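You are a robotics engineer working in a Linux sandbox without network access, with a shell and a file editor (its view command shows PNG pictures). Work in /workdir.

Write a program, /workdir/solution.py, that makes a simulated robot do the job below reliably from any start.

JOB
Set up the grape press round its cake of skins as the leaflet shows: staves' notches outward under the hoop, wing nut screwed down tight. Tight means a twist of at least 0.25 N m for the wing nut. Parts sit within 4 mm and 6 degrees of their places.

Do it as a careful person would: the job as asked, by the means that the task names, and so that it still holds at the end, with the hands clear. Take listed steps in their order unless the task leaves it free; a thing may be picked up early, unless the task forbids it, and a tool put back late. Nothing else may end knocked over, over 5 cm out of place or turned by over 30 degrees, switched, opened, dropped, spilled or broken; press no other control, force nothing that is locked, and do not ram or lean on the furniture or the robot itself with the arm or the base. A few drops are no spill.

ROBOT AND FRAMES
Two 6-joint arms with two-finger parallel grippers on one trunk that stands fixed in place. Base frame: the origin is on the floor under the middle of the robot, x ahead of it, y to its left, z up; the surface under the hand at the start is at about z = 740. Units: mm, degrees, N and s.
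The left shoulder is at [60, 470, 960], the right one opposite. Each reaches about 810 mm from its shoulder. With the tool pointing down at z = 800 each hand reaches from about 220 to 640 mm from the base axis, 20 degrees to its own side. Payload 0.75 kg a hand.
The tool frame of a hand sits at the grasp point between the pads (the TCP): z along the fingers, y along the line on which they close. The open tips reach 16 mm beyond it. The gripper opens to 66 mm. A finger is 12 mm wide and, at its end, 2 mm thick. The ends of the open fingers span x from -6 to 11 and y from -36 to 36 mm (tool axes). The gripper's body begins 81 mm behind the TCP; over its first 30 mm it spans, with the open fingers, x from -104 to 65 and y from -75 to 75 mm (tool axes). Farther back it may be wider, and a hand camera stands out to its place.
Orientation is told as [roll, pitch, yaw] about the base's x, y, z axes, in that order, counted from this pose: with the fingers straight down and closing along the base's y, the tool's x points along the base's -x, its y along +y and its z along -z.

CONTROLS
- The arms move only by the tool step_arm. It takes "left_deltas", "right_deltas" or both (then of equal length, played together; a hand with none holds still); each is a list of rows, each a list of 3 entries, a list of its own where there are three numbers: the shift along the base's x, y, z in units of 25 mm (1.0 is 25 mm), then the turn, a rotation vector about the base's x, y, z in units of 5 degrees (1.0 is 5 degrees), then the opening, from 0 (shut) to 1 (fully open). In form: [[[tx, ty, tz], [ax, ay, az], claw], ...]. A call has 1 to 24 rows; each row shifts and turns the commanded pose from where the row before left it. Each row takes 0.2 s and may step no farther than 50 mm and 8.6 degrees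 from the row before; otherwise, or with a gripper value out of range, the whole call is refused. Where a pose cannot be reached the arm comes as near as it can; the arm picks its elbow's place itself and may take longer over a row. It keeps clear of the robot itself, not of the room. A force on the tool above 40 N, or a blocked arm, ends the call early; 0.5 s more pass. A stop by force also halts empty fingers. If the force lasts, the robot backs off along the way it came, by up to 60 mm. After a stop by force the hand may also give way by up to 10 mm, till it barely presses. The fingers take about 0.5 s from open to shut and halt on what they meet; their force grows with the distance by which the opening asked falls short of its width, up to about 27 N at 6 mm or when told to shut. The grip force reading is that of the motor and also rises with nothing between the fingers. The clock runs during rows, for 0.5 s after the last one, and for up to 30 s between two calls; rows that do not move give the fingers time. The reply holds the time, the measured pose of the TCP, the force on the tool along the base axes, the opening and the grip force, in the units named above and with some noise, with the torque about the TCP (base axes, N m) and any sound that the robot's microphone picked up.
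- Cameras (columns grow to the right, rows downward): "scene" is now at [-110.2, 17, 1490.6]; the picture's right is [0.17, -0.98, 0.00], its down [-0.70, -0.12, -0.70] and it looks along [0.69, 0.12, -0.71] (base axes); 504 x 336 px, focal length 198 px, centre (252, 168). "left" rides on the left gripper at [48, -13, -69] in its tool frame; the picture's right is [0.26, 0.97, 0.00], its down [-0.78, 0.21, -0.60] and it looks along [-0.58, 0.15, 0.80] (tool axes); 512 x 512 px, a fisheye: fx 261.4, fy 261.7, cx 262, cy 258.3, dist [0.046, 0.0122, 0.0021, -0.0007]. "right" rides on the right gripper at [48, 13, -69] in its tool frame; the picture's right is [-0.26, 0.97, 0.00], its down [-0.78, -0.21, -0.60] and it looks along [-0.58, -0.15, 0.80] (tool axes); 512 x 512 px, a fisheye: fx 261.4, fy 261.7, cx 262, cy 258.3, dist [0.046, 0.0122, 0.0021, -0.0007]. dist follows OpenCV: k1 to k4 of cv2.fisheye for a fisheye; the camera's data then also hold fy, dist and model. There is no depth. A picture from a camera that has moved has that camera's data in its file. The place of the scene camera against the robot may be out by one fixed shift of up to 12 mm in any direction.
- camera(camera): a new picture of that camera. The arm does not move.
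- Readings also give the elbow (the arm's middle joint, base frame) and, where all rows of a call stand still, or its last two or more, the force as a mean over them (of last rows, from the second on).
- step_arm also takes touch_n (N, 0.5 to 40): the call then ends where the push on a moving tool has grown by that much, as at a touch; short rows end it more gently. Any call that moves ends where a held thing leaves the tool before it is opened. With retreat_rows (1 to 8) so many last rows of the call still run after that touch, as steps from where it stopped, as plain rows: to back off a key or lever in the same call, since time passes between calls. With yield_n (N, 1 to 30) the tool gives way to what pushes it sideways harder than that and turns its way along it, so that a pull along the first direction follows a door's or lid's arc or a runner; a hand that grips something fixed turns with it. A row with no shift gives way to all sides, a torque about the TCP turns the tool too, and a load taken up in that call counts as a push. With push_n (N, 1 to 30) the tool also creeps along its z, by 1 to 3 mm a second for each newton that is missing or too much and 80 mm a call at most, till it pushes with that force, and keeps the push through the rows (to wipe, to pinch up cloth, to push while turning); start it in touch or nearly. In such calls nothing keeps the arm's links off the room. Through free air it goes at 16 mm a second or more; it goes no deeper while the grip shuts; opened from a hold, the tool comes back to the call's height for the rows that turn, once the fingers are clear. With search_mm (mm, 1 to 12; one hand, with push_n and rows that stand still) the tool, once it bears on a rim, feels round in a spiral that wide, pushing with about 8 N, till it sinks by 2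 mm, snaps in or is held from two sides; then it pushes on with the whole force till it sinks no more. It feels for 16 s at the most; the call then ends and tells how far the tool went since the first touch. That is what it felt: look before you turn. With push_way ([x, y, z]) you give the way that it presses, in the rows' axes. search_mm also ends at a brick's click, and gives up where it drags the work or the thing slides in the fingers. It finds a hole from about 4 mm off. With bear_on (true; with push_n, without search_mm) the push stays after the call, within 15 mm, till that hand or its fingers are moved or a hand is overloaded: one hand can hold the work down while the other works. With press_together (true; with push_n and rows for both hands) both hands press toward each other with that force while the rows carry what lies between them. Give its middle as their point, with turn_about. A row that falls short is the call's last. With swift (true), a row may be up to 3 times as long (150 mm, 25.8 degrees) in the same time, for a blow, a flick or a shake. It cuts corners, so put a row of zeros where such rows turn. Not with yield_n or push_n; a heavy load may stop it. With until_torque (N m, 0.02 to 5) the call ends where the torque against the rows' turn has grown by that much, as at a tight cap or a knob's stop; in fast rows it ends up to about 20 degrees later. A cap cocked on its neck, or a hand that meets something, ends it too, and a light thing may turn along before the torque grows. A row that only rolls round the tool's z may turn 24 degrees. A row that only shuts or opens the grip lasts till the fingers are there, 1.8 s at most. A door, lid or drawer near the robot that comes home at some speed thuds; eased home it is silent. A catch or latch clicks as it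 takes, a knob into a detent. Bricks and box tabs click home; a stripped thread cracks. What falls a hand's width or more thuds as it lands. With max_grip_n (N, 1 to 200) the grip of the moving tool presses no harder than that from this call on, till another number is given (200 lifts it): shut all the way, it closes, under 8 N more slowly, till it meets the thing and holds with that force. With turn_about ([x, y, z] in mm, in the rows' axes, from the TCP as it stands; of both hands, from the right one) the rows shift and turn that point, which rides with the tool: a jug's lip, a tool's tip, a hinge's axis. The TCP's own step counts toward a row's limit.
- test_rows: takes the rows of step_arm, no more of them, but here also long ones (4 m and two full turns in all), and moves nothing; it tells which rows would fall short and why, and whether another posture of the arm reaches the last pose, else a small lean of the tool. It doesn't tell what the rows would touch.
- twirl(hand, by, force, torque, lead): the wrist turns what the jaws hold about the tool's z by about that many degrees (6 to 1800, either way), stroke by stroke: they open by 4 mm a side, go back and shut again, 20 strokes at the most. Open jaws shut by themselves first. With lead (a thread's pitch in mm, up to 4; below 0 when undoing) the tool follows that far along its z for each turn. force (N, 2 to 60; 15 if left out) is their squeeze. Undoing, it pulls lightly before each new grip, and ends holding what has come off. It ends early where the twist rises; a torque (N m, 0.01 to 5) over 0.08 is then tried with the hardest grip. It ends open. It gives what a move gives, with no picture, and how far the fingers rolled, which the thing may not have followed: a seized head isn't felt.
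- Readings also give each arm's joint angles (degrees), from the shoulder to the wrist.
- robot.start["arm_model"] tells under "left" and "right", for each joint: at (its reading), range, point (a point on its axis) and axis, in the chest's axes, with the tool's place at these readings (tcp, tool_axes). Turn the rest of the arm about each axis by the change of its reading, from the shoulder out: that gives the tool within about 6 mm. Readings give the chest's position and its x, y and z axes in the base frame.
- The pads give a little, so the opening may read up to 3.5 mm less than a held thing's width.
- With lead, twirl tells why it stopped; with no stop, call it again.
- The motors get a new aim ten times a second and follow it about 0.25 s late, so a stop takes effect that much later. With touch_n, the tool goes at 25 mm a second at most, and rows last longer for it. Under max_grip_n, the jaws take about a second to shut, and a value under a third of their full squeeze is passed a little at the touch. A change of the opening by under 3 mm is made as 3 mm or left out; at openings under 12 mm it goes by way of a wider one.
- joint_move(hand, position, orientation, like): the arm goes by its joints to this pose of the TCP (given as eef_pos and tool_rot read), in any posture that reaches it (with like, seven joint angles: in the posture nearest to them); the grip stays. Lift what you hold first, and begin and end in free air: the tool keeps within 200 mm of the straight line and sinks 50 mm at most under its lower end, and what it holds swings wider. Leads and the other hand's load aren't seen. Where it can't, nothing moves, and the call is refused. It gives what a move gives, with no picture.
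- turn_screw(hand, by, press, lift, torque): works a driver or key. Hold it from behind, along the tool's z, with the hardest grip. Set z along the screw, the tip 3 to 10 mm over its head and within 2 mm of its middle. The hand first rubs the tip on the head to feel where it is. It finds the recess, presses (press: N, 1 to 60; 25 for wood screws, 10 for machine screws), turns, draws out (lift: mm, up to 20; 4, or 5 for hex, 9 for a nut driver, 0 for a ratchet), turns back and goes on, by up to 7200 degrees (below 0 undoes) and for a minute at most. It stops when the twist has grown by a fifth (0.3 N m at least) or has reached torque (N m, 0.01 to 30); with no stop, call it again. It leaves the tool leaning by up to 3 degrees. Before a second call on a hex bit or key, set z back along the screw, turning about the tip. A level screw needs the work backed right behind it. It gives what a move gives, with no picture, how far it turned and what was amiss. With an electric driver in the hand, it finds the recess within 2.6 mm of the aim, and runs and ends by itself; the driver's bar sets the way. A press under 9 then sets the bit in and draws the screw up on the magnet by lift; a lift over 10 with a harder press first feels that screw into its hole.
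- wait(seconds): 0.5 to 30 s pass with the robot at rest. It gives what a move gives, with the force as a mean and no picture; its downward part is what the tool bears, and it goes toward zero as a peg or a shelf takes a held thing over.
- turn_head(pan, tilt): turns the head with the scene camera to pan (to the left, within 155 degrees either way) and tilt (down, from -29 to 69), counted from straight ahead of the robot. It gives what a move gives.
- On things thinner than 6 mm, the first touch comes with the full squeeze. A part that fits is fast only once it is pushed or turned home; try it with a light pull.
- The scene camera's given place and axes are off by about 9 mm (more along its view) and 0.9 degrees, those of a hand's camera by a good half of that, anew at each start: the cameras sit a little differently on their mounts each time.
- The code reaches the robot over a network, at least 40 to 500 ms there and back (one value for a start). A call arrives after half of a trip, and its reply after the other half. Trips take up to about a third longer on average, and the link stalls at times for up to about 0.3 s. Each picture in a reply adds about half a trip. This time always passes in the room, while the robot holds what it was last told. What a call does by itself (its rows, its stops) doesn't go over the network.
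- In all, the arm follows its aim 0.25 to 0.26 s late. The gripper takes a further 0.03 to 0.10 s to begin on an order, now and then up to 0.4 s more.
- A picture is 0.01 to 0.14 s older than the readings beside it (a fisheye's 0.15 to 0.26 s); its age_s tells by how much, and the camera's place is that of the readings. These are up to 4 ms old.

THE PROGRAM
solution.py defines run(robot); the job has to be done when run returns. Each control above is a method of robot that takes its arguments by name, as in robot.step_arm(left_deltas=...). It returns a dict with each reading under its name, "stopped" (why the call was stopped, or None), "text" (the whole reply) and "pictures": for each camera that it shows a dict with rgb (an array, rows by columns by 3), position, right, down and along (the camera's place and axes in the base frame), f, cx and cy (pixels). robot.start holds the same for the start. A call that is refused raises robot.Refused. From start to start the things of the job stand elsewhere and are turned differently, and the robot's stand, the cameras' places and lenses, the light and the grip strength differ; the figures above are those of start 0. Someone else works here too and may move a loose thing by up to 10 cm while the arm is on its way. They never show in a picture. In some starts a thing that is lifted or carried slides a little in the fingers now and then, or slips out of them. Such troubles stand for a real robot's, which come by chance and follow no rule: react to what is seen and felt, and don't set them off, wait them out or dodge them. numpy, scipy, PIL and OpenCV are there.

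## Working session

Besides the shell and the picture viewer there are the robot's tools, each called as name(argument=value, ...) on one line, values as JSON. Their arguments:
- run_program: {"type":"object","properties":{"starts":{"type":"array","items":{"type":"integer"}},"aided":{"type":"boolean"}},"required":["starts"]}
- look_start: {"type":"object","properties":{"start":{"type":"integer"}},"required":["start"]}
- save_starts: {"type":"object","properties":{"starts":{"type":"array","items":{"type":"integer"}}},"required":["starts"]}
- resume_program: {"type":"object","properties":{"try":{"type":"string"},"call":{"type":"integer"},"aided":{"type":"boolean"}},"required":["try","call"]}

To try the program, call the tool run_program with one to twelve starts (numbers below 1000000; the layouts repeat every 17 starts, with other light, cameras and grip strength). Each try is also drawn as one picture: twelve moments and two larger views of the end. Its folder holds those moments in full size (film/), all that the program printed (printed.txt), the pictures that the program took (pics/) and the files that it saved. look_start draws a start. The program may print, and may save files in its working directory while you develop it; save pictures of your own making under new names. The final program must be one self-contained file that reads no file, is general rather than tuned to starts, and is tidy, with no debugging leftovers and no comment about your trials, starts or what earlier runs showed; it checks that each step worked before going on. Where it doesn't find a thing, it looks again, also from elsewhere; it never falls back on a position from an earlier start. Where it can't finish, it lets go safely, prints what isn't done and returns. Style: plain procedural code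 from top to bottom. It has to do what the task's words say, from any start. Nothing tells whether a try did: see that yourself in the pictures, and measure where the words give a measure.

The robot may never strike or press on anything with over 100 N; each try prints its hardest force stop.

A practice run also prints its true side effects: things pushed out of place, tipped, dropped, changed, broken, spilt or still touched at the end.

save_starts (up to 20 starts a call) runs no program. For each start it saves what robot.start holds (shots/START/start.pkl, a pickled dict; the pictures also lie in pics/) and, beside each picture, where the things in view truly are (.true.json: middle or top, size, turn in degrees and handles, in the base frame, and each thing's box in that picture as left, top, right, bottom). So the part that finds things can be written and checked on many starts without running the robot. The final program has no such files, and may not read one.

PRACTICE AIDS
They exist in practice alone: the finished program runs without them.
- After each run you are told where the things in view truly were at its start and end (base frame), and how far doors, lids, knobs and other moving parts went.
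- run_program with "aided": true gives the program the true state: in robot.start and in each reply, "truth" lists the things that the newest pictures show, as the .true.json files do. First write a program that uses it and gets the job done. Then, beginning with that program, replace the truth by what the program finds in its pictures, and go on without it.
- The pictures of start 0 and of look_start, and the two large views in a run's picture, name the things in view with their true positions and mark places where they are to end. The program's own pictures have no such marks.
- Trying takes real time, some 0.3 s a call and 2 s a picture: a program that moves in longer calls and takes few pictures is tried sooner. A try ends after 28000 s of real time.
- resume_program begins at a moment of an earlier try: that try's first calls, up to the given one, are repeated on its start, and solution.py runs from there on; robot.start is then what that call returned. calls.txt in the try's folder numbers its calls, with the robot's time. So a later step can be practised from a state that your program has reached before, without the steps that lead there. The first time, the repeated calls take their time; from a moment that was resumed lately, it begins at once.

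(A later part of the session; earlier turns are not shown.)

```bash
cd /workdir; cat src/h_look.py src/i_handle.py src/z_run.py
```

```text
# ------------------------------------------------------------------ looking about

# Hand poses for the first look round, high over the table: place, azimuth, lean.
FIRST_VIEWS = [((330, 250, 1060), -45, 10), ((250, 200, 1010), -80, 0), ((450, 280, 1030), -65, 20),
               ((330, 130, 1060), -10, 15), ((300, 380, 1040), 0, 15)]
CELLS = np.mgrid[200:780:35, -620:621:35, TABLE + 15:TABLE + 16].reshape(3, -1).T


def visible(arm, tool, points, farthest, leaving=None):
    """Which of the points the arm's camera would see well from this tool pose."""
    to_camera = inv(tool @ arm.camera.frame)
    local = apply(to_camera, points)
    distance = norm(local, axis=1)
    scene = [(fingertips(OPEN) + finger_roots(OPEN), inv(arm.camera.frame)),
             (PLATFORM.solids, to_camera)]
    scene += [(thing.kind.solids, to_camera @ where(thing))
              for thing in world.things if thing is not leaving]
    unhidden = cast(scene, local / distance[:, None])[0] > distance - 15
    return unhidden & (local[:, 2] > 0.65 * distance) & (distance < farthest)


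def find_press(pic):
    """Follows the press as a whole, or finds it anew, and then measures it part by part."""
    base = world.base
    share, parts = in_sight(pic, base, 600), parts_on(base)
    if share < 0.1:
        return True
    if not track(pic, base, [doubt_of(base, [4, 4, 0, 0, 0, 3])], parts):
        if share < 0.4:
            return True
        say('  PRESS NOT SEEN')#DEV
        if not (track(pic, base, [doubt_of(base, [15, 15, 0, 0, 0, 8])] * 3, parts)
                or find_base(pic)):
            return False
    if parts and norm(middle_of(base) - where(pic.camera)[:3, 3]) < 330:
        for thing in [base] + [part for part in parts if part.kind is not STAVE]:
            track(pic, thing)
    return True


def unsettle_press():
    """After a touch, the parts on the press may lie a little differently."""
    for part in parts_on(world.base):
        if part.kind is not STAVE:
            loosen(part, [1, 1, 0, 0, 0, 1.5])


def look_round(arm):
    """Takes a picture and brings everything that it shows up to date."""
    pic = take_picture(arm)
    if find_press(pic):
        take_stock(pic)
        world.unseen &= ~visible(arm, where(arm), CELLS, 380)
    return pic


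def clear_the_way(arm):
    return all(park(other) for other in world.arms if other is not arm)


def look_at(points, thing=None, arms=None):
    """Takes a free hand's camera to where it sees most of the points, and looks."""
    middle, scene, views = points.mean(0), scene_without(), []
    for arm in arms or [arm for arm in world.arms if arm.held is None]:
        azimuths = heading(middle - arm.shoulder) + world.dice.uniform(-70, 70, 120)
        tools = np.array([
            pointing(middle, azimuth, world.dice.uniform(0, 60), world.dice.normal(0, 15))
            @ pose((0, 0, -world.dice.uniform(90, 260))) @ pose(turn=world.dice.normal(0, 10, 3))
            for azimuth in azimuths])
        tools = tools[(strain(arm, tools) < 1.5) & (height_of(hand_points(OPEN), tools) > OVERHEAD)]
        if len(tools):
            for tool in tools[clearance(hand_points(OPEN), tools, scene) >= AMPLE][:25]:
                share = visible(arm, tool, points, 400, thing).mean()
                bother = norm(tool[:3, 3] - middle) + 0.15 * norm((tool - where(arm))[:3, 3])
                views.append((bother / 600 - share, arm, tool))
    for _, arm, tool in sorted(views, key=lambda view: view[0])[:3]:
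        if clear_the_way(arm) and travel(arm, tool):
            set_opening(arm, OPEN)
            return look_round(arm)
    return None


def look_at_thing(thing):
    return look_at(apply(where(thing), thing.kind.cloud[::len(thing.kind.cloud) // 25]), thing)


def missing_kinds():
    return [sort for sort, count in STOCK if sort.grips and len(things_of(sort)) < count]


def doubtful_things():
    return [thing for thing in world.things if thing.kind.grips and thing.parent is None
            and (thing.sightings < 2 or (thing.kind is STAVE and thing.facing < SURE_OF_FACING))]


def complete_stock():
    """Looks closer at doubtful things and at unseen parts of the table, until all are found."""
    for _ in range(16):
        doubtful = [thing for thing in doubtful_things() if thing.visits < 2]
        if doubtful:
            doubtful[0].visits += 1
            look_at_thing(doubtful[0])
        elif missing_kinds():
            open_table = (CELLS[:, 0] > world.table_edge) & np.array(
                [min(norm(cell - arm.shoulder) for arm in world.arms) < 790 for cell in CELLS])
            for leaflet in things_of(LEAFLET):
                open_table &= apply(inv(where(leaflet)), CELLS)[:, 0] < 0
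            if (world.unseen & open_table).sum() < 12:
                world.unseen[:] = True
            cells = CELLS[world.unseen & open_table]
            near = norm(cells[:, None] - cells, axis=2) < 110
            group = near[(near.sum(1) * world.dice.uniform(0.7, 1, len(cells))).argmax()]
            look_at(cells[group])
        else:
            break
    return not missing_kinds()


def first_look():
    """Calibrates both hands against the press, and finds the parts."""
    for arm in world.arms:
        clear_the_way(arm)
        side, found = np.sign(arm.shoulder[1]), 0
        for place, azimuth, lean in FIRST_VIEWS:
            tool = pointing(np.array(place) * [1, side, 1], azimuth * side, lean)
            follow(arm, joint_steps([true_joints(arm), joints_for(arm, tool)]))
            if found >= 2:
                look_round(arm)
                continue
            pic = take_picture(arm)
            if not found:
                calibrate_mount(pic)
            found += (found and track(pic, world.base)) or find_base(pic)
        arm.knows_press = found > 0
    return all(arm.knows_press for arm in world.arms) and complete_stock()


# ------------------------------------------------------------------ taking and setting down

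def call_in_doubt(thing):
    """Has a loose thing looked at again before it is trusted."""
    thing.sightings, thing.visits = 1, 0
    world.unseen[:] = True


def still_there(pic, thing):
    """Measures a loose thing anew, and tells whether it is still about where it was."""
    before = where(thing)
    loosen(thing, [1.5, 1.5, 0.3, 0.2, 0.2, 1.5])
    if not track(pic, thing, [doubt_of(thing, [7, 7, 0.3, 0.2, 0.2, 8])]):
        call_in_doubt(thing)
        return False
    change = gap(inv(before) @ where(thing))
    return norm(change[:3]) < 12 and norm(change[3:]) < 15


def rise(arm, height):
    """Lifts the hand straight up, and toward the shoulder where the arm is too short for that."""
    inward = (arm.shoulder - where(arm)[:3, 3]) * [1, 1, 0]
    goals = [moved(where(arm), height * (UP + share * inward / norm(inward)))
             for share in (0, 0.15, 0.3, 0.6, 1)]
    return not glide(arm, next((goal for goal in goals if reachable(arm, goal)), goals[-1]), 8)


def pick(plan):
    """Takes a thing as planned, and tells whether it is in the hand."""
    arm, thing, grip = plan.arm, plan.thing, plan.grip

    def goal(height):
        return raised(turned(thing.kind, where(thing), plan.turn) @ grip.tool, height)

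    opening = grip.width + 22 + abs(plan.turn) * (thing.kind not in (PLATE, HOOP)) / 2
    clear_the_way(arm)
    set_opening(arm, min(opening, arm.opening))
    if not travel(arm, goal(HOVER)):
        return False
    set_opening(arm, opening)
    pic = take_picture(arm)
    if not (find_press(pic) and still_there(pic, thing)):
        return False
    settle(arm, goal(22), 2.5, PAD)
    if not still_there(take_picture(arm), thing):
        rise(arm, HOVER - 22)
        return False
    settle(arm, goal(5), 2, PAD)
    track(take_picture(arm), thing, [doubt_of(thing, [3, 3, 0.3, 0.2, 0.2, 3])])
    settle(arm, goal(0), 1.2, PAD)
    miss = gap(inv(where(arm)) @ goal(0)) * [1, 0, 1, 0, 1, 0]
    set_opening(arm, 0)
    set_opening(arm, 0)
    if not -4.5 < arm.width - grip.width < 2.5:
        set_opening(arm, grip.width + 22)
        rise(arm, HOVER)
        return False
    lift = HOVER if where(thing)[2, 3] < TABLE + 60 else thing.kind.lift
    put(thing, where(arm) @ nudge(miss) @ inv(grip.tool), arm, [1.5, 1.5, 1.5, 2.5, 2.5, 2.5])
    arm.held, arm.grip = thing, grip
    if not (rise(arm, lift) and see_held(arm)):
        return False
    if lift == HOVER and distance_to(thing.kind, apply(inv(thing.frame), [PAD]))[0] > 0:
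        say('  SLID')#DEV
        set_down(arm, resting(thing.kind, where(thing)))
    return arm.held is not None


def slide_of(arm, size):
    """The covariance of a slide between the jaws, in the held thing's frame."""
    A = adjoint(inv(arm.held.frame) @ pose(PAD))
    return A @ np.diag(np.square([size, 0.15, size, 0.25, 2.5 * size, 0.25])) @ A.T


def see_held(arm, slide=0.3):
    """Measures the held thing and the press in one picture."""
    if arm.width < 2.5:
        return False
    pic = take_picture(arm)
    loosen(world.base, [0.3, 0.3, 0, 0, 0, 0.2])
    world.cov[arm.held.at, arm.held.at] += slide_of(arm, slide)
    seen = track(pic, arm.held, [slide_of(arm, 3)]) or track(pic, arm.held, [slide_of(arm, 9)] * 2)
    return find_press(pic) and seen


def held_grip(arm):
    return SimpleNamespace(tool=inv(arm.held.frame), width=arm.grip.width, cost=0, least_room=-1)


def tool_for(arm, place):
    """The tool pose that puts the held thing at this place of the press."""
    return where(world.base) @ place @ inv(arm.held.frame)


def error_from(arm, place):
    return gap(inv(where(world.base) @ place) @ where(arm.held))


def align(arm, place, slack):
    """Brings the held thing to a place of the press, by sight."""
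    for _ in range(4):
        settle(arm, tool_for(arm, place), slack, arm.held.frame[:3, 3], (1, 1, 0.5))
        if not see_held(arm):
            return False
        error = error_from(arm, place)
        if norm(error[:2]) < slack and abs(error[2]) < 2 * slack and norm(error[3:]) < 1 + slack / 2:
            break
    return True


def feed(arm, places, pace=1.5):
    """Leads the held thing slowly through places of the press, where it may touch."""
    tools = [where(arm)] + [tool_for(arm, place) for place in places]
    path = [q for A, B in zip(tools, tools[1:]) for q in straight(arm, A, B, pace)]
    return not follow(arm, path, free=False)


def let_go(arm, play):
    """Opens the jaws, as far as the play or the room allows, and lifts the hand off the thing."""
    thing, scene = arm.held, scene_without()
    tools = np.array([raised(where(arm), height) for height in (0, 15, 30)])
    while play > 6 and clearance(hand_points(arm.grip.width + play), tools, scene, 8).min() < 1.5:
        play -= 2
    put(thing, where(thing), None, [2, 2, 2, 2, 2, 2])
    unsettle_press()
    arm.held = None
    set_opening(arm, arm.grip.width + play)
    rise(arm, HOVER)
    return thing


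def set_down(arm, spot):
    """Stands the held thing on the table, without pressing: a stave tips at a touch."""
    def goal(height):
        return raised(spot, height) @ inv(arm.held.frame)

    if norm((where(arm.held) - spot)[:2, 3]) > 15 and not travel(arm, goal(HOVER)):
        return False
    see_held(arm)
    settle(arm, goal(10), 2)
    see_held(arm)
    if arm.width < 2.5:
        return False
    settle(arm, goal(2.2), 1.2, arm.held.frame[:3, 3])
    say('  before release',gap(inv(spot)@where(arm.held)),force(arm))#DEV
    thing = let_go(arm, 20)
    put(thing, spot, None, [3, 3, 0.3, 0.2, 0.2, 3])
    return still_there(take_picture(arm), thing)


# ------------------------------------------------------------------ the job

def begin(robot):
    world.robot, world.cov, world.things = robot, np.zeros((0, 0)), []
    world.edge_votes, world.table_edge = 0, TABLE_AREA[0]
    world.unseen = np.ones(len(CELLS), bool)
    world.dice = np.random.default_rng(0)
    world.arms = [new_arm(side, robot.start) for side in ("left", "right")]
    take_readings(robot.start)
    world.base = new_thing(BASE, pose((450, 0, TABLE)), None, [150, 150, 0.3, 0.1, 0.1, 20])
    world.things.append(world.base)


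def fit_staves():
    farthest_first = sorted(STAVE_SEATS, key=lambda seat: -(where(world.base) @ seat)[0, 3])
    return all(fill(STAVE, [seat]) for seat in farthest_first)


def fit_hoop():
    if not fill(HOOP, all_turns(HOOP_SEAT, 180)):
        return False
    straighten_staves()
    return True


def fit_boards():
    return all(fill(BOARD, [seat]) for seat in BOARD_SEATS)


def fit_blocks():
    return all(fill(BLOCK, all_turns(seat, 180)) for seat in BLOCK_SEATS)


def fit_plate():
    return fill(PLATE, all_turns(PLATE_SEAT, 20))


def fit_nut():
    return fill(NUT, all_turns(NUT_SEAT, 20))


def tighten_nut():
    return screw_down(things_of(NUT)[0])


def clear_hands():
    """Sets down whatever is still held, and takes both hands away from the press."""
    for arm in world.arms:
        for _ in range(3):
            check_grip(arm)
            stop = arm.held and stopover_for(arm, None)
            if stop:
                set_down(arm, stop.spot)
        park(arm)


def run(robot):
    begin(robot)
    steps = [("finding the parts", first_look), ("the staves", fit_staves), ("the hoop", fit_hoop),
             ("the boards", fit_boards), ("the blocks", fit_blocks), ("the plate", fit_plate),
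             ("starting the nut", fit_nut), ("tightening the nut", tighten_nut)]
    try:
        while steps and steps[0][1]():
            steps.pop(0)
    except robot.Refused as refusal:
        print("The robot refused a move:", refusal)
    clear_hands()
    print("Not done: " + ", ".join(name for name, _ in steps) if steps else "The press is set up.")
```

```bash
cd /workdir; cat src/j_fit.py src/k_nut.py
```

```text
# ------------------------------------------------------------------ fitting the parts

def cornered(seat, end, tilt, out, along, height):
    """A stave over its slot, tilted so that the outer corner at one end of its foot is lowest."""
    corner = pose((6, 19 * end, 0))
    lean = spin(x=-6 * end * tilt, y=4 * tilt)
    return seat @ pose((out, along * end, height)) @ corner @ lean @ inv(corner)


def stave_entries(arm, seat):
    """The ways of tilting a stave that the hand has room for, the best first."""
    way = (where(world.base) @ seat)[:3, 3] - arm.shoulder
    ahead = 1 if way @ (where(world.base) @ seat)[:3, 1] > 0 else -1
    points, scene, entries = hand_points(arm.width), scene_without(), []
    for end, tilt in ((ahead, 1), (ahead, 0.6), (-ahead, 1), (-ahead, 0.6)):
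        tools = np.array([tool_for(arm, cornered(seat, end, tilt, *place))
                          for place in ((-2, -6, 22), (4, -6, 11), (1, 1, 10))])
        if np.isfinite(strain(arm, tools)).all() and clearance(points, tools, scene).min() > 1:
            entries.append((end, tilt))
    return entries[:1] * 2 + entries[1:3] + [(ahead, 0)]


def insert_stave(arm, seat):
    """Dips a corner of the foot into the slot, slides it to the slot's corner and rights it."""
    if not (travel(arm, tool_for(arm, seat @ pose((12, 0, 40)))) and see_held(arm)):
        return False
    for end, tilt in stave_entries(arm, seat):
        def at(share, *place):
            return cornered(seat, end, share * tilt, *place)

        if not align(arm, at(1, -2, -6, 22) if tilt else raised(seat, 20), 1.8 if tilt else 0.6):
            return False
        if tilt:
            feed(arm, [at(1, -2, -6, 13), at(1, 4, -6, 12), at(1, -3, -6, 12), at(1, 4, -6, 11),
                       at(1, 0, -5, 11)])
            f1=error_from(arm,at(1,0,0,0))[:3]#DEV
            feed(arm, [at(1, 1, 2.5, 10)])
            f2=error_from(arm,at(1,0,0,0))[:3]#DEV
        feed(arm, [at(0, 0, 1.5 * (tilt > 0), 8)])
        f3=error_from(arm,seat)[:3],force(arm)#DEV
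        if error_from(arm, seat)[2] < 14:
            feed(arm, [at(0, 0, 0, 1)])
        felt = error_from(arm, seat)[2]
        seen = see_held(arm, 0.8)
        error = error_from(arm, seat)
        say('  entry',end,tilt,*((f1,f2) if tilt else ()),*f3,'felt',felt.round(1),seen,error[:3])#DEV
        if max(felt, error[2]) < 9 and norm(error[:2]) < 6 and arm.width > 2.5:
            return True
        glide(arm, raised(where(arm), 26 - felt), 3)
        if not see_held(arm, 0.8):
            return False
    return False


def lower_part(arm, seat):
    """Lines a part up over the mouth of its seat, eases it in, and lowers it the rest of the way."""
    sort = arm.held.kind
    entry = seat @ pose((-1.6 if sort is BOARD else 0, 0, 0))
    if not (travel(arm, tool_for(arm, seat @ sort.approach)) and see_held(arm)):
        return False
    for _ in range(4):
        if not align(arm, raised(entry, sort.mouth + 6), sort.slack):
            return False
        say('  aligned',error_from(arm,seat),force(arm),gap(arm.held.frame@arm.grip.tool))#DEV
        for step, height in enumerate(np.linspace(-1, sort.mouth - 7, 1 + int(sort.mouth / 15))[::-1]):
            feed(arm, [raised(seat if step else entry, height)])
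            pre=error_from(arm,seat)[:3]#DEV
            if not see_held(arm, 0.8):
                return False
            error = error_from(arm, seat)
            say('  lower',round(height),pre,error,force(arm))#DEV
            if error[2] > height + (6 if step else 4):
                break
        else:
            if norm(error[:2]) < 3 and norm(error[3:]) < 4:
                return True
        feed(arm, [raised(entry, sort.mouth + 6)], 3)
    return False


def lower_hoop(arm, seat):
    """Sinks the hoop round the staves until only the side in the fingers is still at their tops."""
    if not (travel(arm, tool_for(arm, seat @ HOOP.approach)) and see_held(arm)):
        return False
    for _ in range(4):
        if not align(arm, raised(seat, HOOP.mouth + 7), HOOP.slack):
            return False
        say('  aligned',error_from(arm,seat),force(arm),gap(arm.held.frame@arm.grip.tool))#DEV
        tips = apply(inv(arm.held.frame), FINGER_POINTS)
        side = arm.grip.tool[:3, 3] @ arm.grip.tool[:3, 1] * arm.grip.tool[:3, 1] / 65
        level = raised(seat, HOOP.mouth - max(tips[:, 2].min(), 0) + 2)
        sunk = level @ pose(62 * side, 6 * np.cross(side, UP)) @ pose(-62.4 * side)
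        feed(arm, [level, sunk])
        if not see_held(arm, 0.8):
            return False
        say('  fed',error_from(arm,sunk))#DEV
        if error_from(arm, sunk)[2] < 4.5 and not align(arm, sunk, 1.0):
            return False
        error = error_from(arm, sunk)
        say('  sunk',tips[:,2].min().round(1),side,error,force(arm),gap(arm.held.frame@arm.grip.tool))#DEV
        if error[2] < 4.5 and norm(error[:2]) < 3.5:
            return True
        feed(arm, [raised(seat, HOOP.mouth + 7)], 3)
    return False


def start_nut(arm, seat):
    """Sets the nut squarely on the spindle and presses it until its thread has taken."""
    if not (travel(arm, tool_for(arm, seat @ NUT.approach)) and see_held(arm)):
        return False
    for _ in range(4):
        if not align(arm, raised(seat, NUT.mouth + 6), NUT.slack):
            return False
        say('  aligned',error_from(arm,seat),force(arm),gap(arm.held.frame@arm.grip.tool))#DEV
        feed(arm, [raised(seat, -2)])
        if not see_held(arm, 0.8):
            return False
        error = error_from(arm, seat)
        say('  pressed',error,force(arm),gap(arm.held.frame@arm.grip.tool))#DEV
        if error[2] < 2 and norm(error[:2]) < 2.5:
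            return True
        feed(arm, [raised(seat, NUT.mouth + 6)], 3)
    return False


def is_seated(arm, thing, seat):
    """Looks whether a part lies in its seat; if no view shows it there, it counts as loose."""
    for attempt in range(3):
        put(thing, where(world.base) @ seat, world.base, [1, 1, 0.5, 1, 1, 1.5])
        pic = look_at_thing(thing) if attempt else take_picture(arm)
        if pic and find_press(pic) and track(pic, thing, [doubt_of(thing, [3, 3, 5, 4, 4, 5])] * 2):
            error = gap(inv(seat @ pose(thing.kind.middle)) @ thing.frame @ pose(thing.kind.middle))
            say('  seated?',error,truth_of(thing))#DEV
            if norm(error[:2]) < 3.4 and abs(error[2]) < 3 and norm(error[3:]) < 5:
                level = pose((*error[:2], 0), (0, 0, error[5])) if thing.kind is not STAVE else np.eye(4)
                thing.seat = seat
                put(thing, where(world.base) @ seat @ pose(thing.kind.middle) @ level @ pose(-thing.kind.middle), world.base, [0.6, 0.6, 0.2, 0.4, 0.4, 0.8])
                return True
        say('  not seen in seat')#DEV
    put(thing, where(thing), None, [1, 1, 1, 1, 1, 1])
    call_in_doubt(thing)
    return False


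def lean_of(stave):
    """How far the top of a seated stave leans inward."""
    return -apply(inv(stave.seat) @ stave.frame, (0, 0, 102))[0]


def measure_leans(arms):
    """Looks at the tops of the seated staves with these arms."""
    staves = things_of(STAVE)
    for stave in staves:
        world.cov[stave.at, stave.at] += np.diag(np.square([0.2, 0.2, 0, 0.5, 1.2, 0.3]))
    tops = np.array([apply(where(stave), (-4, 0, 102)) for stave in staves])
    for arm in arms:
        pic = look_at(tops, None, [arm])
        for stave in staves * bool(pic):
            track(pic, stave, [np.diag(np.square([0.2, 0.2, 0, 0.5, 1.5, 0.3]))])
        say('  leans',np.array([lean_of(t) for t in sorted(staves,key=lambda t:heading(t.seat[:3,3]))]),true_leans())#DEV


def push_out(stave):
    """Presses the top of a leaning stave outward with the pad of one finger."""
    lean, seat = lean_of(stave), where(world.base) @ stave.seat
    start = seat @ pose((-lean - 3, 0, 0))
    costs = grip_costs(start, STAVE_PUSHES, scene_without(stave), 0) + [
        push.cost for push in STAVE_PUSHES]
    if costs.min() == np.inf:
        return None
    side, index = np.unravel_index(costs.argmin(), costs.shape)
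    arm, push = world.arms[side], STAVE_PUSHES[index]

    def goal(out, height):
        return where(world.base) @ stave.seat @ pose((out, 0, height)) @ push.tool

    set_opening(arm, min(push.width, arm.opening))
    if not (clear_the_way(arm) and travel(arm, goal(-lean - 3, 30))):
        return None
    set_opening(arm, push.width)
    for height in (12, 0):
        find_press(take_picture(arm))
        settle(arm, goal(-lean - 3, height), 1.2, PAD)
    glide(arm, goal(0.6, 0), 1, free=False)
    say('  pushed',gap(inv(goal(0,0))@where(arm)),force(arm))#DEV
    glide(arm, goal(-3, 0), 3)
    unsettle_press()
    rise(arm, 30)
    return arm


def straighten_staves():
    """The hoop holds staves as it found them: pushes out those that would stop the boards."""
    measure_leans(world.arms)
    for _ in range(8):
        worst = max(things_of(STAVE), key=lean_of)
        arm = lean_of(worst) > 1.6 and push_out(worst)
        if not arm:
            break
        worst.frame = worst.seat
        measure_leans([arm])


def seat_for(arm, seats):
    """The seat that the held part can best be brought to in its present grip."""
    costs = seat_costs(arm.held.kind, seats, [held_grip(arm)])[:, world.arms.index(arm), 0]
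    return seats[costs.argmin()] if costs.min() < np.inf else None


def stopover_for(arm, seats):
    """A place on the table for the held part; with seats, one that gives a better grip for them."""
    sort = arm.held.kind
    before = np.array([[0 if other is arm else np.inf] for other in world.arms])
    after = seat_costs(sort, seats, sort.grips).min(0) if seats else np.zeros((2, len(sort.grips)))
    return plan_stopover(arm.held, [held_grip(arm)], before, after)


def check_grip(arm):
    """Notices a part that has slipped out of the hand."""
    if arm.held is not None and arm.width < 2.5:
        say('  LOST')#DEV
        forget(arm.held)
        arm.held, world.unseen[:] = None, True
        set_opening(arm, 20)
        rise(arm, HOVER)


def fill(sort, seats):
    """Gets a part of this kind into one of these seats, and tells whether it lies there."""
    fit = {STAVE.name: insert_stave, HOOP.name: lower_hoop, NUT.name: start_nut}.get(
        sort.name, lower_part)
    plan, tries, dead_ends = None, 0, 0
    for _ in range(20):
        for arm in world.arms:
            check_grip(arm)
        if plan is None or plan.arm.held is None:
            complete_stock()
            plan, tries = plan_move(sort, seats), 0
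            say(sort.name,*((plan.arm.side,plan.grip.width,'lean',np.degrees(np.arccos(-plan.grip.tool[2,2])).round(),'turn',plan.turn,'cost',round(plan.cost,1),'stop' if plan.spot is not None else '',middle_of(plan.thing)) if plan else ('NO PLAN',[middle_of(t) for t in things_of(sort) if t.parent is None])))#DEV
            if plan is None:
                dead_ends += 1
                if dead_ends == 3:
                    return False
                for thing in things_of(sort):
                    call_in_doubt(thing)
            elif not pick(plan):
                plan.thing.failures += 1
            continue
        arm, tries = plan.arm, tries + 1
        seat = seat_for(arm, seats) if plan.spot is None and tries < 3 else None
        if seat is None:
            plan.thing.failures += plan.spot is None
            stop = stopover_for(arm, seats) or stopover_for(arm, None)
            if stop is None:
                return False
            set_down(arm, stop.spot)
        elif fit(arm, seat) and is_seated(arm, let_go(arm, 6 if sort is HOOP else 12), seat):
            return True
    return False


# ------------------------------------------------------------------ screwing the nut down

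# The spindle is too far off for an upright tool, so the open jaws work as a leaning fork.
FORK, PITCH, FULL_ROLL, WING_LEAD, TIGHT = 44.0, 2.0, 150.0, 22.0, 0.46


def fork_axis(arm, nut, lean):
    """A leaning tool frame in the middle of the nut."""
    middle = apply(where(world.base), (0, 0, nut.frame[2, 3] + 17))
    return pointing(middle, heading(middle - arm.shoulder), lean)


def fork(axis, roll, back=0.0):
    """The open jaws astride the nut, rolled about the axis and drawn back along it."""
    return axis @ pose((0, 0, -16 - back), (0, 0, roll))


def fork_stance(nut):
    """The arm that reaches the nut with the least lean, and that lean."""
    for lean in range(0, 46, 2):
        for arm in world.arms:
            axis = fork_axis(arm, nut, lean)
            if max(strain(arm, fork(axis, 0, back)) for back in (0, HOVER)) < 1.0:
                return arm, lean
    return None, None


def entry_roll(axis, nut):
    """The roll that puts the jaws midway between the wings, with a long stroke ahead."""
    return wrap(heading(np.cross(UP, axis[:3, :3].T @ where(nut)[:3, 1])) + 65, 180) - 65


def wrist_roll(arm):
    return true_joints(arm)[5] * arm.signs[5]


def roll_wrist(arm, to, pace, **options):
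    """Rolls the wrist alone, by so many degrees a row."""
    start = true_joints(arm)
    count = int(abs(to - wrist_roll(arm)) / pace) + 2
    steps = np.linspace(start, np.r_[start[:5], to * arm.signs[5]], count)[1:]
    return follow(arm, steps, free=False, **options)


def twist_of(arm):
    """The torque with which the hand turns something clockwise."""
    return -np.dot(world.reply[arm.side + "_ft_torque"], where(arm)[:3, 2])


def thread_left(nut):
    return nut.frame[2, 3] - PLATE_SEAT[2, 3] - 20


def see_nut(arm, nut):
    pic = take_picture(arm)
    return find_press(pic) and track(pic, nut, [doubt_of(nut, [0.3, 0.3, 1.5, 0.3, 0.3, 20])] * 2)


def stroke(arm, nut, axis):
    """Gives the nut up to half a turn, draws the fork back, and tells the twist reached."""
    entry, twist = entry_roll(axis, nut), 0.0
    settle(arm, fork(axis, entry), 1.5, (0, 0, 16))
    if norm((where(arm) - fork(axis, entry))[:3, 3]) < 3.5:
        if roll_wrist(arm, FULL_ROLL, 8 if thread_left(nut) > 2.5 else 3, until_torque=0.2):
            for _ in range(10):
                twist = twist_of(arm)
                say('    twist',round(twist,2),round(wrist_roll(arm),1),force(arm))#DEV
                if twist >= TIGHT or wrist_roll(arm) > FULL_ROLL + 12:
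                    break
                send(arm, row_to(arm, arm.command @ spin(z=2)) + row_to(arm, arm.command) * 2)
        turn = max(wrist_roll(arm) + WING_LEAD - entry - 90, 0)
        nut.frame = pose((0, 0, -turn * PITCH / 360), (0, 0, -turn)) @ nut.frame
        loosen(nut, [0, 0, 0.3, 0, 0, 8])
        roll_wrist(arm, max(wrist_roll(arm) - 55, entry), 8)
    glide(arm, where(arm) @ pose((0, 0, -HOVER)))
    return twist


def screw_down(nut):
    """Turns the nut by its wings, stroke by stroke, until it is tight on the plate."""
    arm, lean = fork_stance(nut)
    if arm is None or not clear_the_way(arm):
        return False
    set_opening(arm, FORK)
    twist = 0.0
    for _ in range(28):
        axis = fork_axis(arm, nut, lean)
        if not (travel(arm, fork(axis, entry_roll(axis, nut), HOVER)) and see_nut(arm, nut)):
            say('  nut not seen')#DEV
            look_at_thing(nut)
            set_opening(arm, FORK)
        elif twist >= TIGHT and thread_left(nut) < 1.8:
            say('  tight',arm.side,lean,round(thread_left(nut),1))#DEV
            return True
        else:
            twist = stroke(arm, nut, fork_axis(arm, nut, lean))
    return False
```

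```bash
cd /workdir/dev; cat rec.py full.py ed.py build.py h.py pl.py
```

```text
import pickle,time,io,sys
np.set_printoptions(precision=1,suppress=True,linewidth=170)
KINDS={k.name:k for k in (BASE,STAVE,HOOP,BOARD,BLOCK,PLATE,NUT,RACK,LEAFLET,JUG)}
NAMES={'press base':BASE,'oak stave':STAVE,'iron hoop':HOOP,'half board':BOARD,'dark block':BLOCK,'pressure plate':PLATE,'wing nut':NUT,'stave holder':RACK}
def dump_world():
    f=io.BytesIO();p=pickle.Pickler(f);ids={id(k):n for n,k in KINDS.items()};p.persistent_id=lambda o:ids.get(id(o))
    p.dump({k:v for k,v in vars(world).items() if k not in('robot','reply')});return f.getvalue()
def load_world(b):
    _load(b)
    for t in world.things: vars(t).setdefault("failures",0)
def _load(b):
    u=pickle.Unpickler(io.BytesIO(b));u.persistent_load=KINDS.get;vars(world).update(u.load())
class Recorder:
    def __init__(s,robot): s.r=robot;s.start=s.last=robot.start;s.Refused=robot.Refused;s.f=open('log.pkl','wb');s.n=s.t=0;s.truth=robot.start.get('truth');s.put('start',{},robot.start)
    def put(s,*e): pickle.dump(e,s.f);s.f.flush()
    def __getattr__(s,name):
        def call(**k):
            if s.n and hasattr(world,'arms'): s.put('world',{'n':s.n},dump_world() if s.prev=='camera' or name=='camera' else None)
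            r=getattr(s.r,name)(**k);s.n+=1;s.prev=name;s.last=r if 'time' in r else s.last;s.t=s.last.get('time',0);s.truth=r.get('truth',s.truth)
            q=dict(r)
            if name!='camera': q['pictures']={}
            s.put(name,k,q);return r
        return call
def save(tag): open(f'ck_{tag}.pkl','wb').write(pickle.dumps((world.robot.n,dump_world())));say('checkpoint',tag)
def resume(robot,path):
    n,b=pickle.load(open('/workdir/runs/'+path,'rb'));load_world(b);world.robot=Recorder(robot);world.robot.n=n;world.robot.prev=None
    for a in world.arms:
        if not hasattr(a,'friction'): a.friction=FRICTION;a.lag_cov=np.array([np.diag([.1,(f/4)**2]) for f in FRICTION])
def say(*a): print(f"[{world.robot.n} {world.robot.t:.0f}s]",*a,flush=True)
def force(arm): return np.array(world.robot.last[arm.side+'_contact_force'])
def truth_of(thing):
    c=[t for t in world.robot.truth or [] if NAMES.get(t['name']) is thing.kind];b=[t for t in world.robot.truth or [] if t['name']=='press base']
    if not c or not b: return None
    t=min(c,key=lambda t:norm(middle_of(thing)-t['centre']));return 'true-base',np.array(t['centre'])-b[0]['centre'][:2]-0 if 0 else np.array(t['centre'])-[*b[0]['centre'][:2],TABLE],t['yaw'],t['tilt'],'est',middle_of(thing)-where(world.base)[:3,3]
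def compare(truth,things=None):
    out=[];free=list(things or world.things)
    for t in truth:
        k=NAMES.get(t['name']);c=[a for a in free if a.kind is k]
        a=min(c,key=lambda a:norm(middle_of(a)-t['centre']),default=None)
        if a is None or norm(middle_of(a)-t['centre'])>40: out.append(f"MISS {t['name']} {t['centre']}");continue
        free.remove(a);d=middle_of(a)-t['centre'];y=wrap(heading(where(a)[:3,0])-t['yaw'],k.turns) if k is not PLATE else 0
        out.append(f"{k.name[:2]}({d[0]:.0f},{d[1]:.0f},{y:.0f})"+("L" if where(a)[2,2]<.9 else "")+("?" if a.sightings<2 else "")+(f"f{a.facing:.0f}" if k is STAVE else ''))
    return ' '.join(out+[f"{'EXTRA ' if a.kind in NAMES.values() and a.kind is not RACK else ''}{a.kind.name[:4]}{where(a)[:2,3].round()}#{a.sightings}" for a in free])
def true_press():
    T=world.robot.truth or [];b=[t for t in T if t['name']=='press base']
    if not b: return ''
    c=np.array(b[0]['centre'][:2]);R=spin(z=-wrap(b[0]['yaw'],90))[:2,:2];o=[f"base {c} {b[0]['yaw']} est{where(world.base)[:2,3]-c}"]
    for t in T:
        d=R@(t['centre'][:2]-c)
        if norm(d)<75 and t is not b[0]: o.append(f"{norm(d):.0f}/{t['tilt']}" if 'stave' in t['name'] else f"{t['name'].split()[-1]}({d[0]:.0f},{d[1]:.0f},{t['centre'][2]-740:.0f},{wrap(t['yaw']-b[0]['yaw'],90):.0f},{t['tilt']})")
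    return ' '.join(o)
def true_leans():
    T=world.robot.truth or [];b=[t for t in T if t['name']=='press base']
    if not b: return ''
    c=np.array(b[0]['centre'][:2]);R=spin(z=-wrap(b[0]['yaw'],90))[:2,:2]
    S=sorted([(wrap(heading(R@(t['centre'][:2]-c))-10),norm(t['centre'][:2]-c),t['tilt']) for t in T if 'stave' in t['name'] and 'oak' in t['name']])
    return ' '.join(f"{61-r:.1f}/{t}" for a,r,t in S)
import traceback
_run,_fill,_pick,_set_down=run,fill,pick,set_down
def pick(plan):
    ok=_pick(plan);say('  pick',ok,plan.arm.width,gap(plan.arm.held.frame@plan.grip.tool) if plan.arm.held else '');return ok
def set_down(arm,spot):
    ok=_set_down(arm,spot);say('  set down',ok,spot[:2,3]);return ok
def fill(sort,seats):
    save(sort.name.split()[-1]+str(sum(t.parent is world.base for t in things_of(sort))))
    ok=_fill(sort,seats)
    if not ok: say('FAILED',sort.name)
    return ok
def run(robot):
    robot=Recorder(robot);robot.prev=None;t0=time.time();so=sys.stdout;sys.stdout=open('out.txt','w')
    try: _run(robot)
    except Exception: traceback.print_exc(file=sys.stdout)
    say(true_press());say('real',round(time.time()-t0),'cpu',round(time.process_time()));sys.stdout=so
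    print(''.join(open('out.txt').readlines()[-3:])[-500:])
def sub(f,a,b):
    f='/workdir/src/'+[x for x in __import__('os').listdir('/workdir/src') if x.startswith(f)][0]
    s=open(f).read(); assert s.count(a)==1,(f,s.count(a),a); open(f,'w').write(s.replace(a,b))
def redo(f,name,new):
    """replaces the function of this name"""
    import re
    f='/workdir/src/'+[x for x in __import__('os').listdir('/workdir/src') if x.startswith(f)][0]
    s=open(f).read(); m=re.search(r'^def '+name+r'\(.*?(?=\n\n\n|\n\Z)',s,re.S|re.M); assert m,name
    open(f,'w').write(s[:m.start()]+new.strip('\n')+s[m.end():] if new else s[:m.start()].rstrip('\n')+s[m.end():])
"""python3 dev/build.py [extra.py ...]: joins src/*.py (+ dev extras) into solution.py"""
import glob,sys
def source(extras=()):
    s=''.join(open(f).read() for f in sorted(glob.glob('/workdir/src/*.py'))+list(extras))
    return s if extras else ''.join(l for l in s.splitlines(True) if not l.rstrip().endswith('#DEV'))
if __name__=='__main__':
    head="import os; os.environ['OPENBLAS_NUM_THREADS']='1'\n" if sys.argv[1:] else ''
    open('/workdir/solution.py','w').write(head+source(sys.argv[1:]))
"""offline harness: from h import *; sol = the solution's namespace"""
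import os; os.environ['OPENBLAS_NUM_THREADS']='1'
import sys,pickle,time,glob; sys.path.insert(0,'/workdir/dev')
import build
open(f'/workdir/tmp/sol{os.getpid()}','w').write(build.source(['/workdir/dev/rec.py']));os.replace(f'/workdir/tmp/sol{os.getpid()}','/workdir/tmp/sol.py');sys.path.insert(0,'/workdir/tmp')
from sol import *
import sol
cv2.setNumThreads(1)
def load(run):
    run=run.replace(":","_start")
    out=[]
    with open(sorted(glob.glob(f'/workdir/runs/{run}*/log.pkl'))[0],'rb') as f:
        while 1:
            try: out.append(pickle.load(f))
            except EOFError: return out
def drawn(pic,things=None,size=512,box=None):
    im=(255*(pic.smooth[:,:,::-1]/255.)**0.65).astype('u1')
    c,h=(np.array([256,256.]),256) if box is None else box
    s=size/(2*h);M=np.array([[s,0,size/2-s*c[0]],[0,s,size/2-s*c[1]]]);im=cv2.warpAffine(im,M,(size,size),flags=cv2.INTER_CUBIC if s>1 else cv2.INTER_AREA)
    for t in world.things if things is None else things:
        T=where(t);r=outline(pic,t.kind.solids,inv(where(pic.camera))@T,occluders(pic,t.kind,T,[t]),4 if s<2 else 2.5)
        for u in r.uv@M[:,:2].T+M[:,2]: cv2.circle(im,(int(round(u[0])),int(round(u[1]))),0 if s<3 else 1,(0,255,0),-1)
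    return im[::-1,::-1].copy()
def sheet(ims,c,name='/workdir/tmp/a.png'):
    ims=list(ims)
    while len(ims)%c: ims.append(ims[0]*0)
    cv2.imwrite(name,np.vstack([np.hstack(ims[i:i+c]) for i in range(0,len(ims),c)]))
def pictures(run,after=True):
    """yields (call number, pic) with the world as it was just after (or before) that picture was used"""
    L=load(run)
    for i,(name,k,r) in enumerate(L):
        if name=='camera' and L[i-1][0]=='world':
            n=L[i-1][1]['n']+1;b=L[i+1][2] if after and i+1<len(L) and L[i+1][2] else L[i-1][2]
            def get(b=b,r=r,k=k,pre=L[i-1][2]):
                load_world(pre);reads=[(a.read,a.width) for a in world.arms];load_world(b)
                for a,(rd,w) in zip(world.arms,reads): a.read,a.width=rd,w
                arm=world.arms[k['camera']=='right'];world.robot=SimpleNamespace(camera=lambda camera:r,truth=r.get('truth'),n=n,last=r)
                keep=sol.fade_play
                if b is not pre: sol.fade_play=lambda arm:None
                pic=take_picture(arm);sol.fade_play=keep;return pic
            yield n,get
from h import *
L0=load('012_start17')[0][2]
def setup(n,shift=(0,0,0)):
    truth,edge,B,found=pickle.load(open(f'tmp/lay{n}.pkl','rb'));begin(SimpleNamespace(start=L0));world.table_edge=edge
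    for t in truth:
        k=NAMES.get(t['name'])
        if k is BASE: world.base.frame=pose((*t['centre'][:2],TABLE),(0,0,wrap(t['yaw'],90)));continue
        if k is None or k is RACK: continue
        R=spin(z=t['yaw'])@(spin(y=-90) if t['centre'][2]<750 and k is STAVE else np.eye(4))
        T=pose(t['centre'])@R@pose(-k.middle);T[2,3]=round(T[2,3]) if k is STAVE else TABLE
        world.things.append(new_thing(k,T))
    for name,T in found:
        if name in ('leaflet','rack','jug'): world.things.append(new_thing(KINDS[name],T))
    world.base.frame=moved(world.base.frame,shift)
def desc(g): return f"{g.width:.0f}/{np.degrees(np.arccos(-g.tool[2,2])):.0f}"
def fill(sort,seats):
    out=''
    for _ in range(5):
        p=plan_move(sort,seats)
        if p is None:
            a=seat_costs(sort,seats,sort.grips).min()
            return out+('NOSEAT' if a==np.inf else 'NOPICK')
        out+=f"{p.arm.side[0]}{desc(p.grip)}"+(f"t{p.turn}" if p.turn and sort is not PLATE else '')
        if p.spot is None:
            c=seat_costs(sort,seats,[p.grip])[:,p.side,0];p.thing.frame,p.thing.parent=seats[c.argmin()],world.base
            return out+f"={p.cost:.0f}"
        p.thing.frame=p.spot;out+='>'
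    return out+'LOOP'
if __name__=='__main__':
  for n in map(int,sys.argv[1:]):
    setup(n);t0=time.time()
    o=[f"{k}:"+fill(STAVE,[STAVE_SEATS[k]]) for k in (0,1,7,2,6,3,5,4)]
    o+=['|',fill(HOOP,all_turns(HOOP_SEAT,180))]+['|']+[fill(BOARD,[s]) for s in BOARD_SEATS]+['|']+[fill(BLOCK,all_turns(s,180)) for s in BLOCK_SEATS]+['|',fill(PLATE,all_turns(PLATE_SEAT,20)),fill(NUT,all_turns(NUT_SEAT,20))]
    print(n,where(world.base)[:2,3],' '.join(o),f"{time.time()-t0:.0f}s",flush=True)
```

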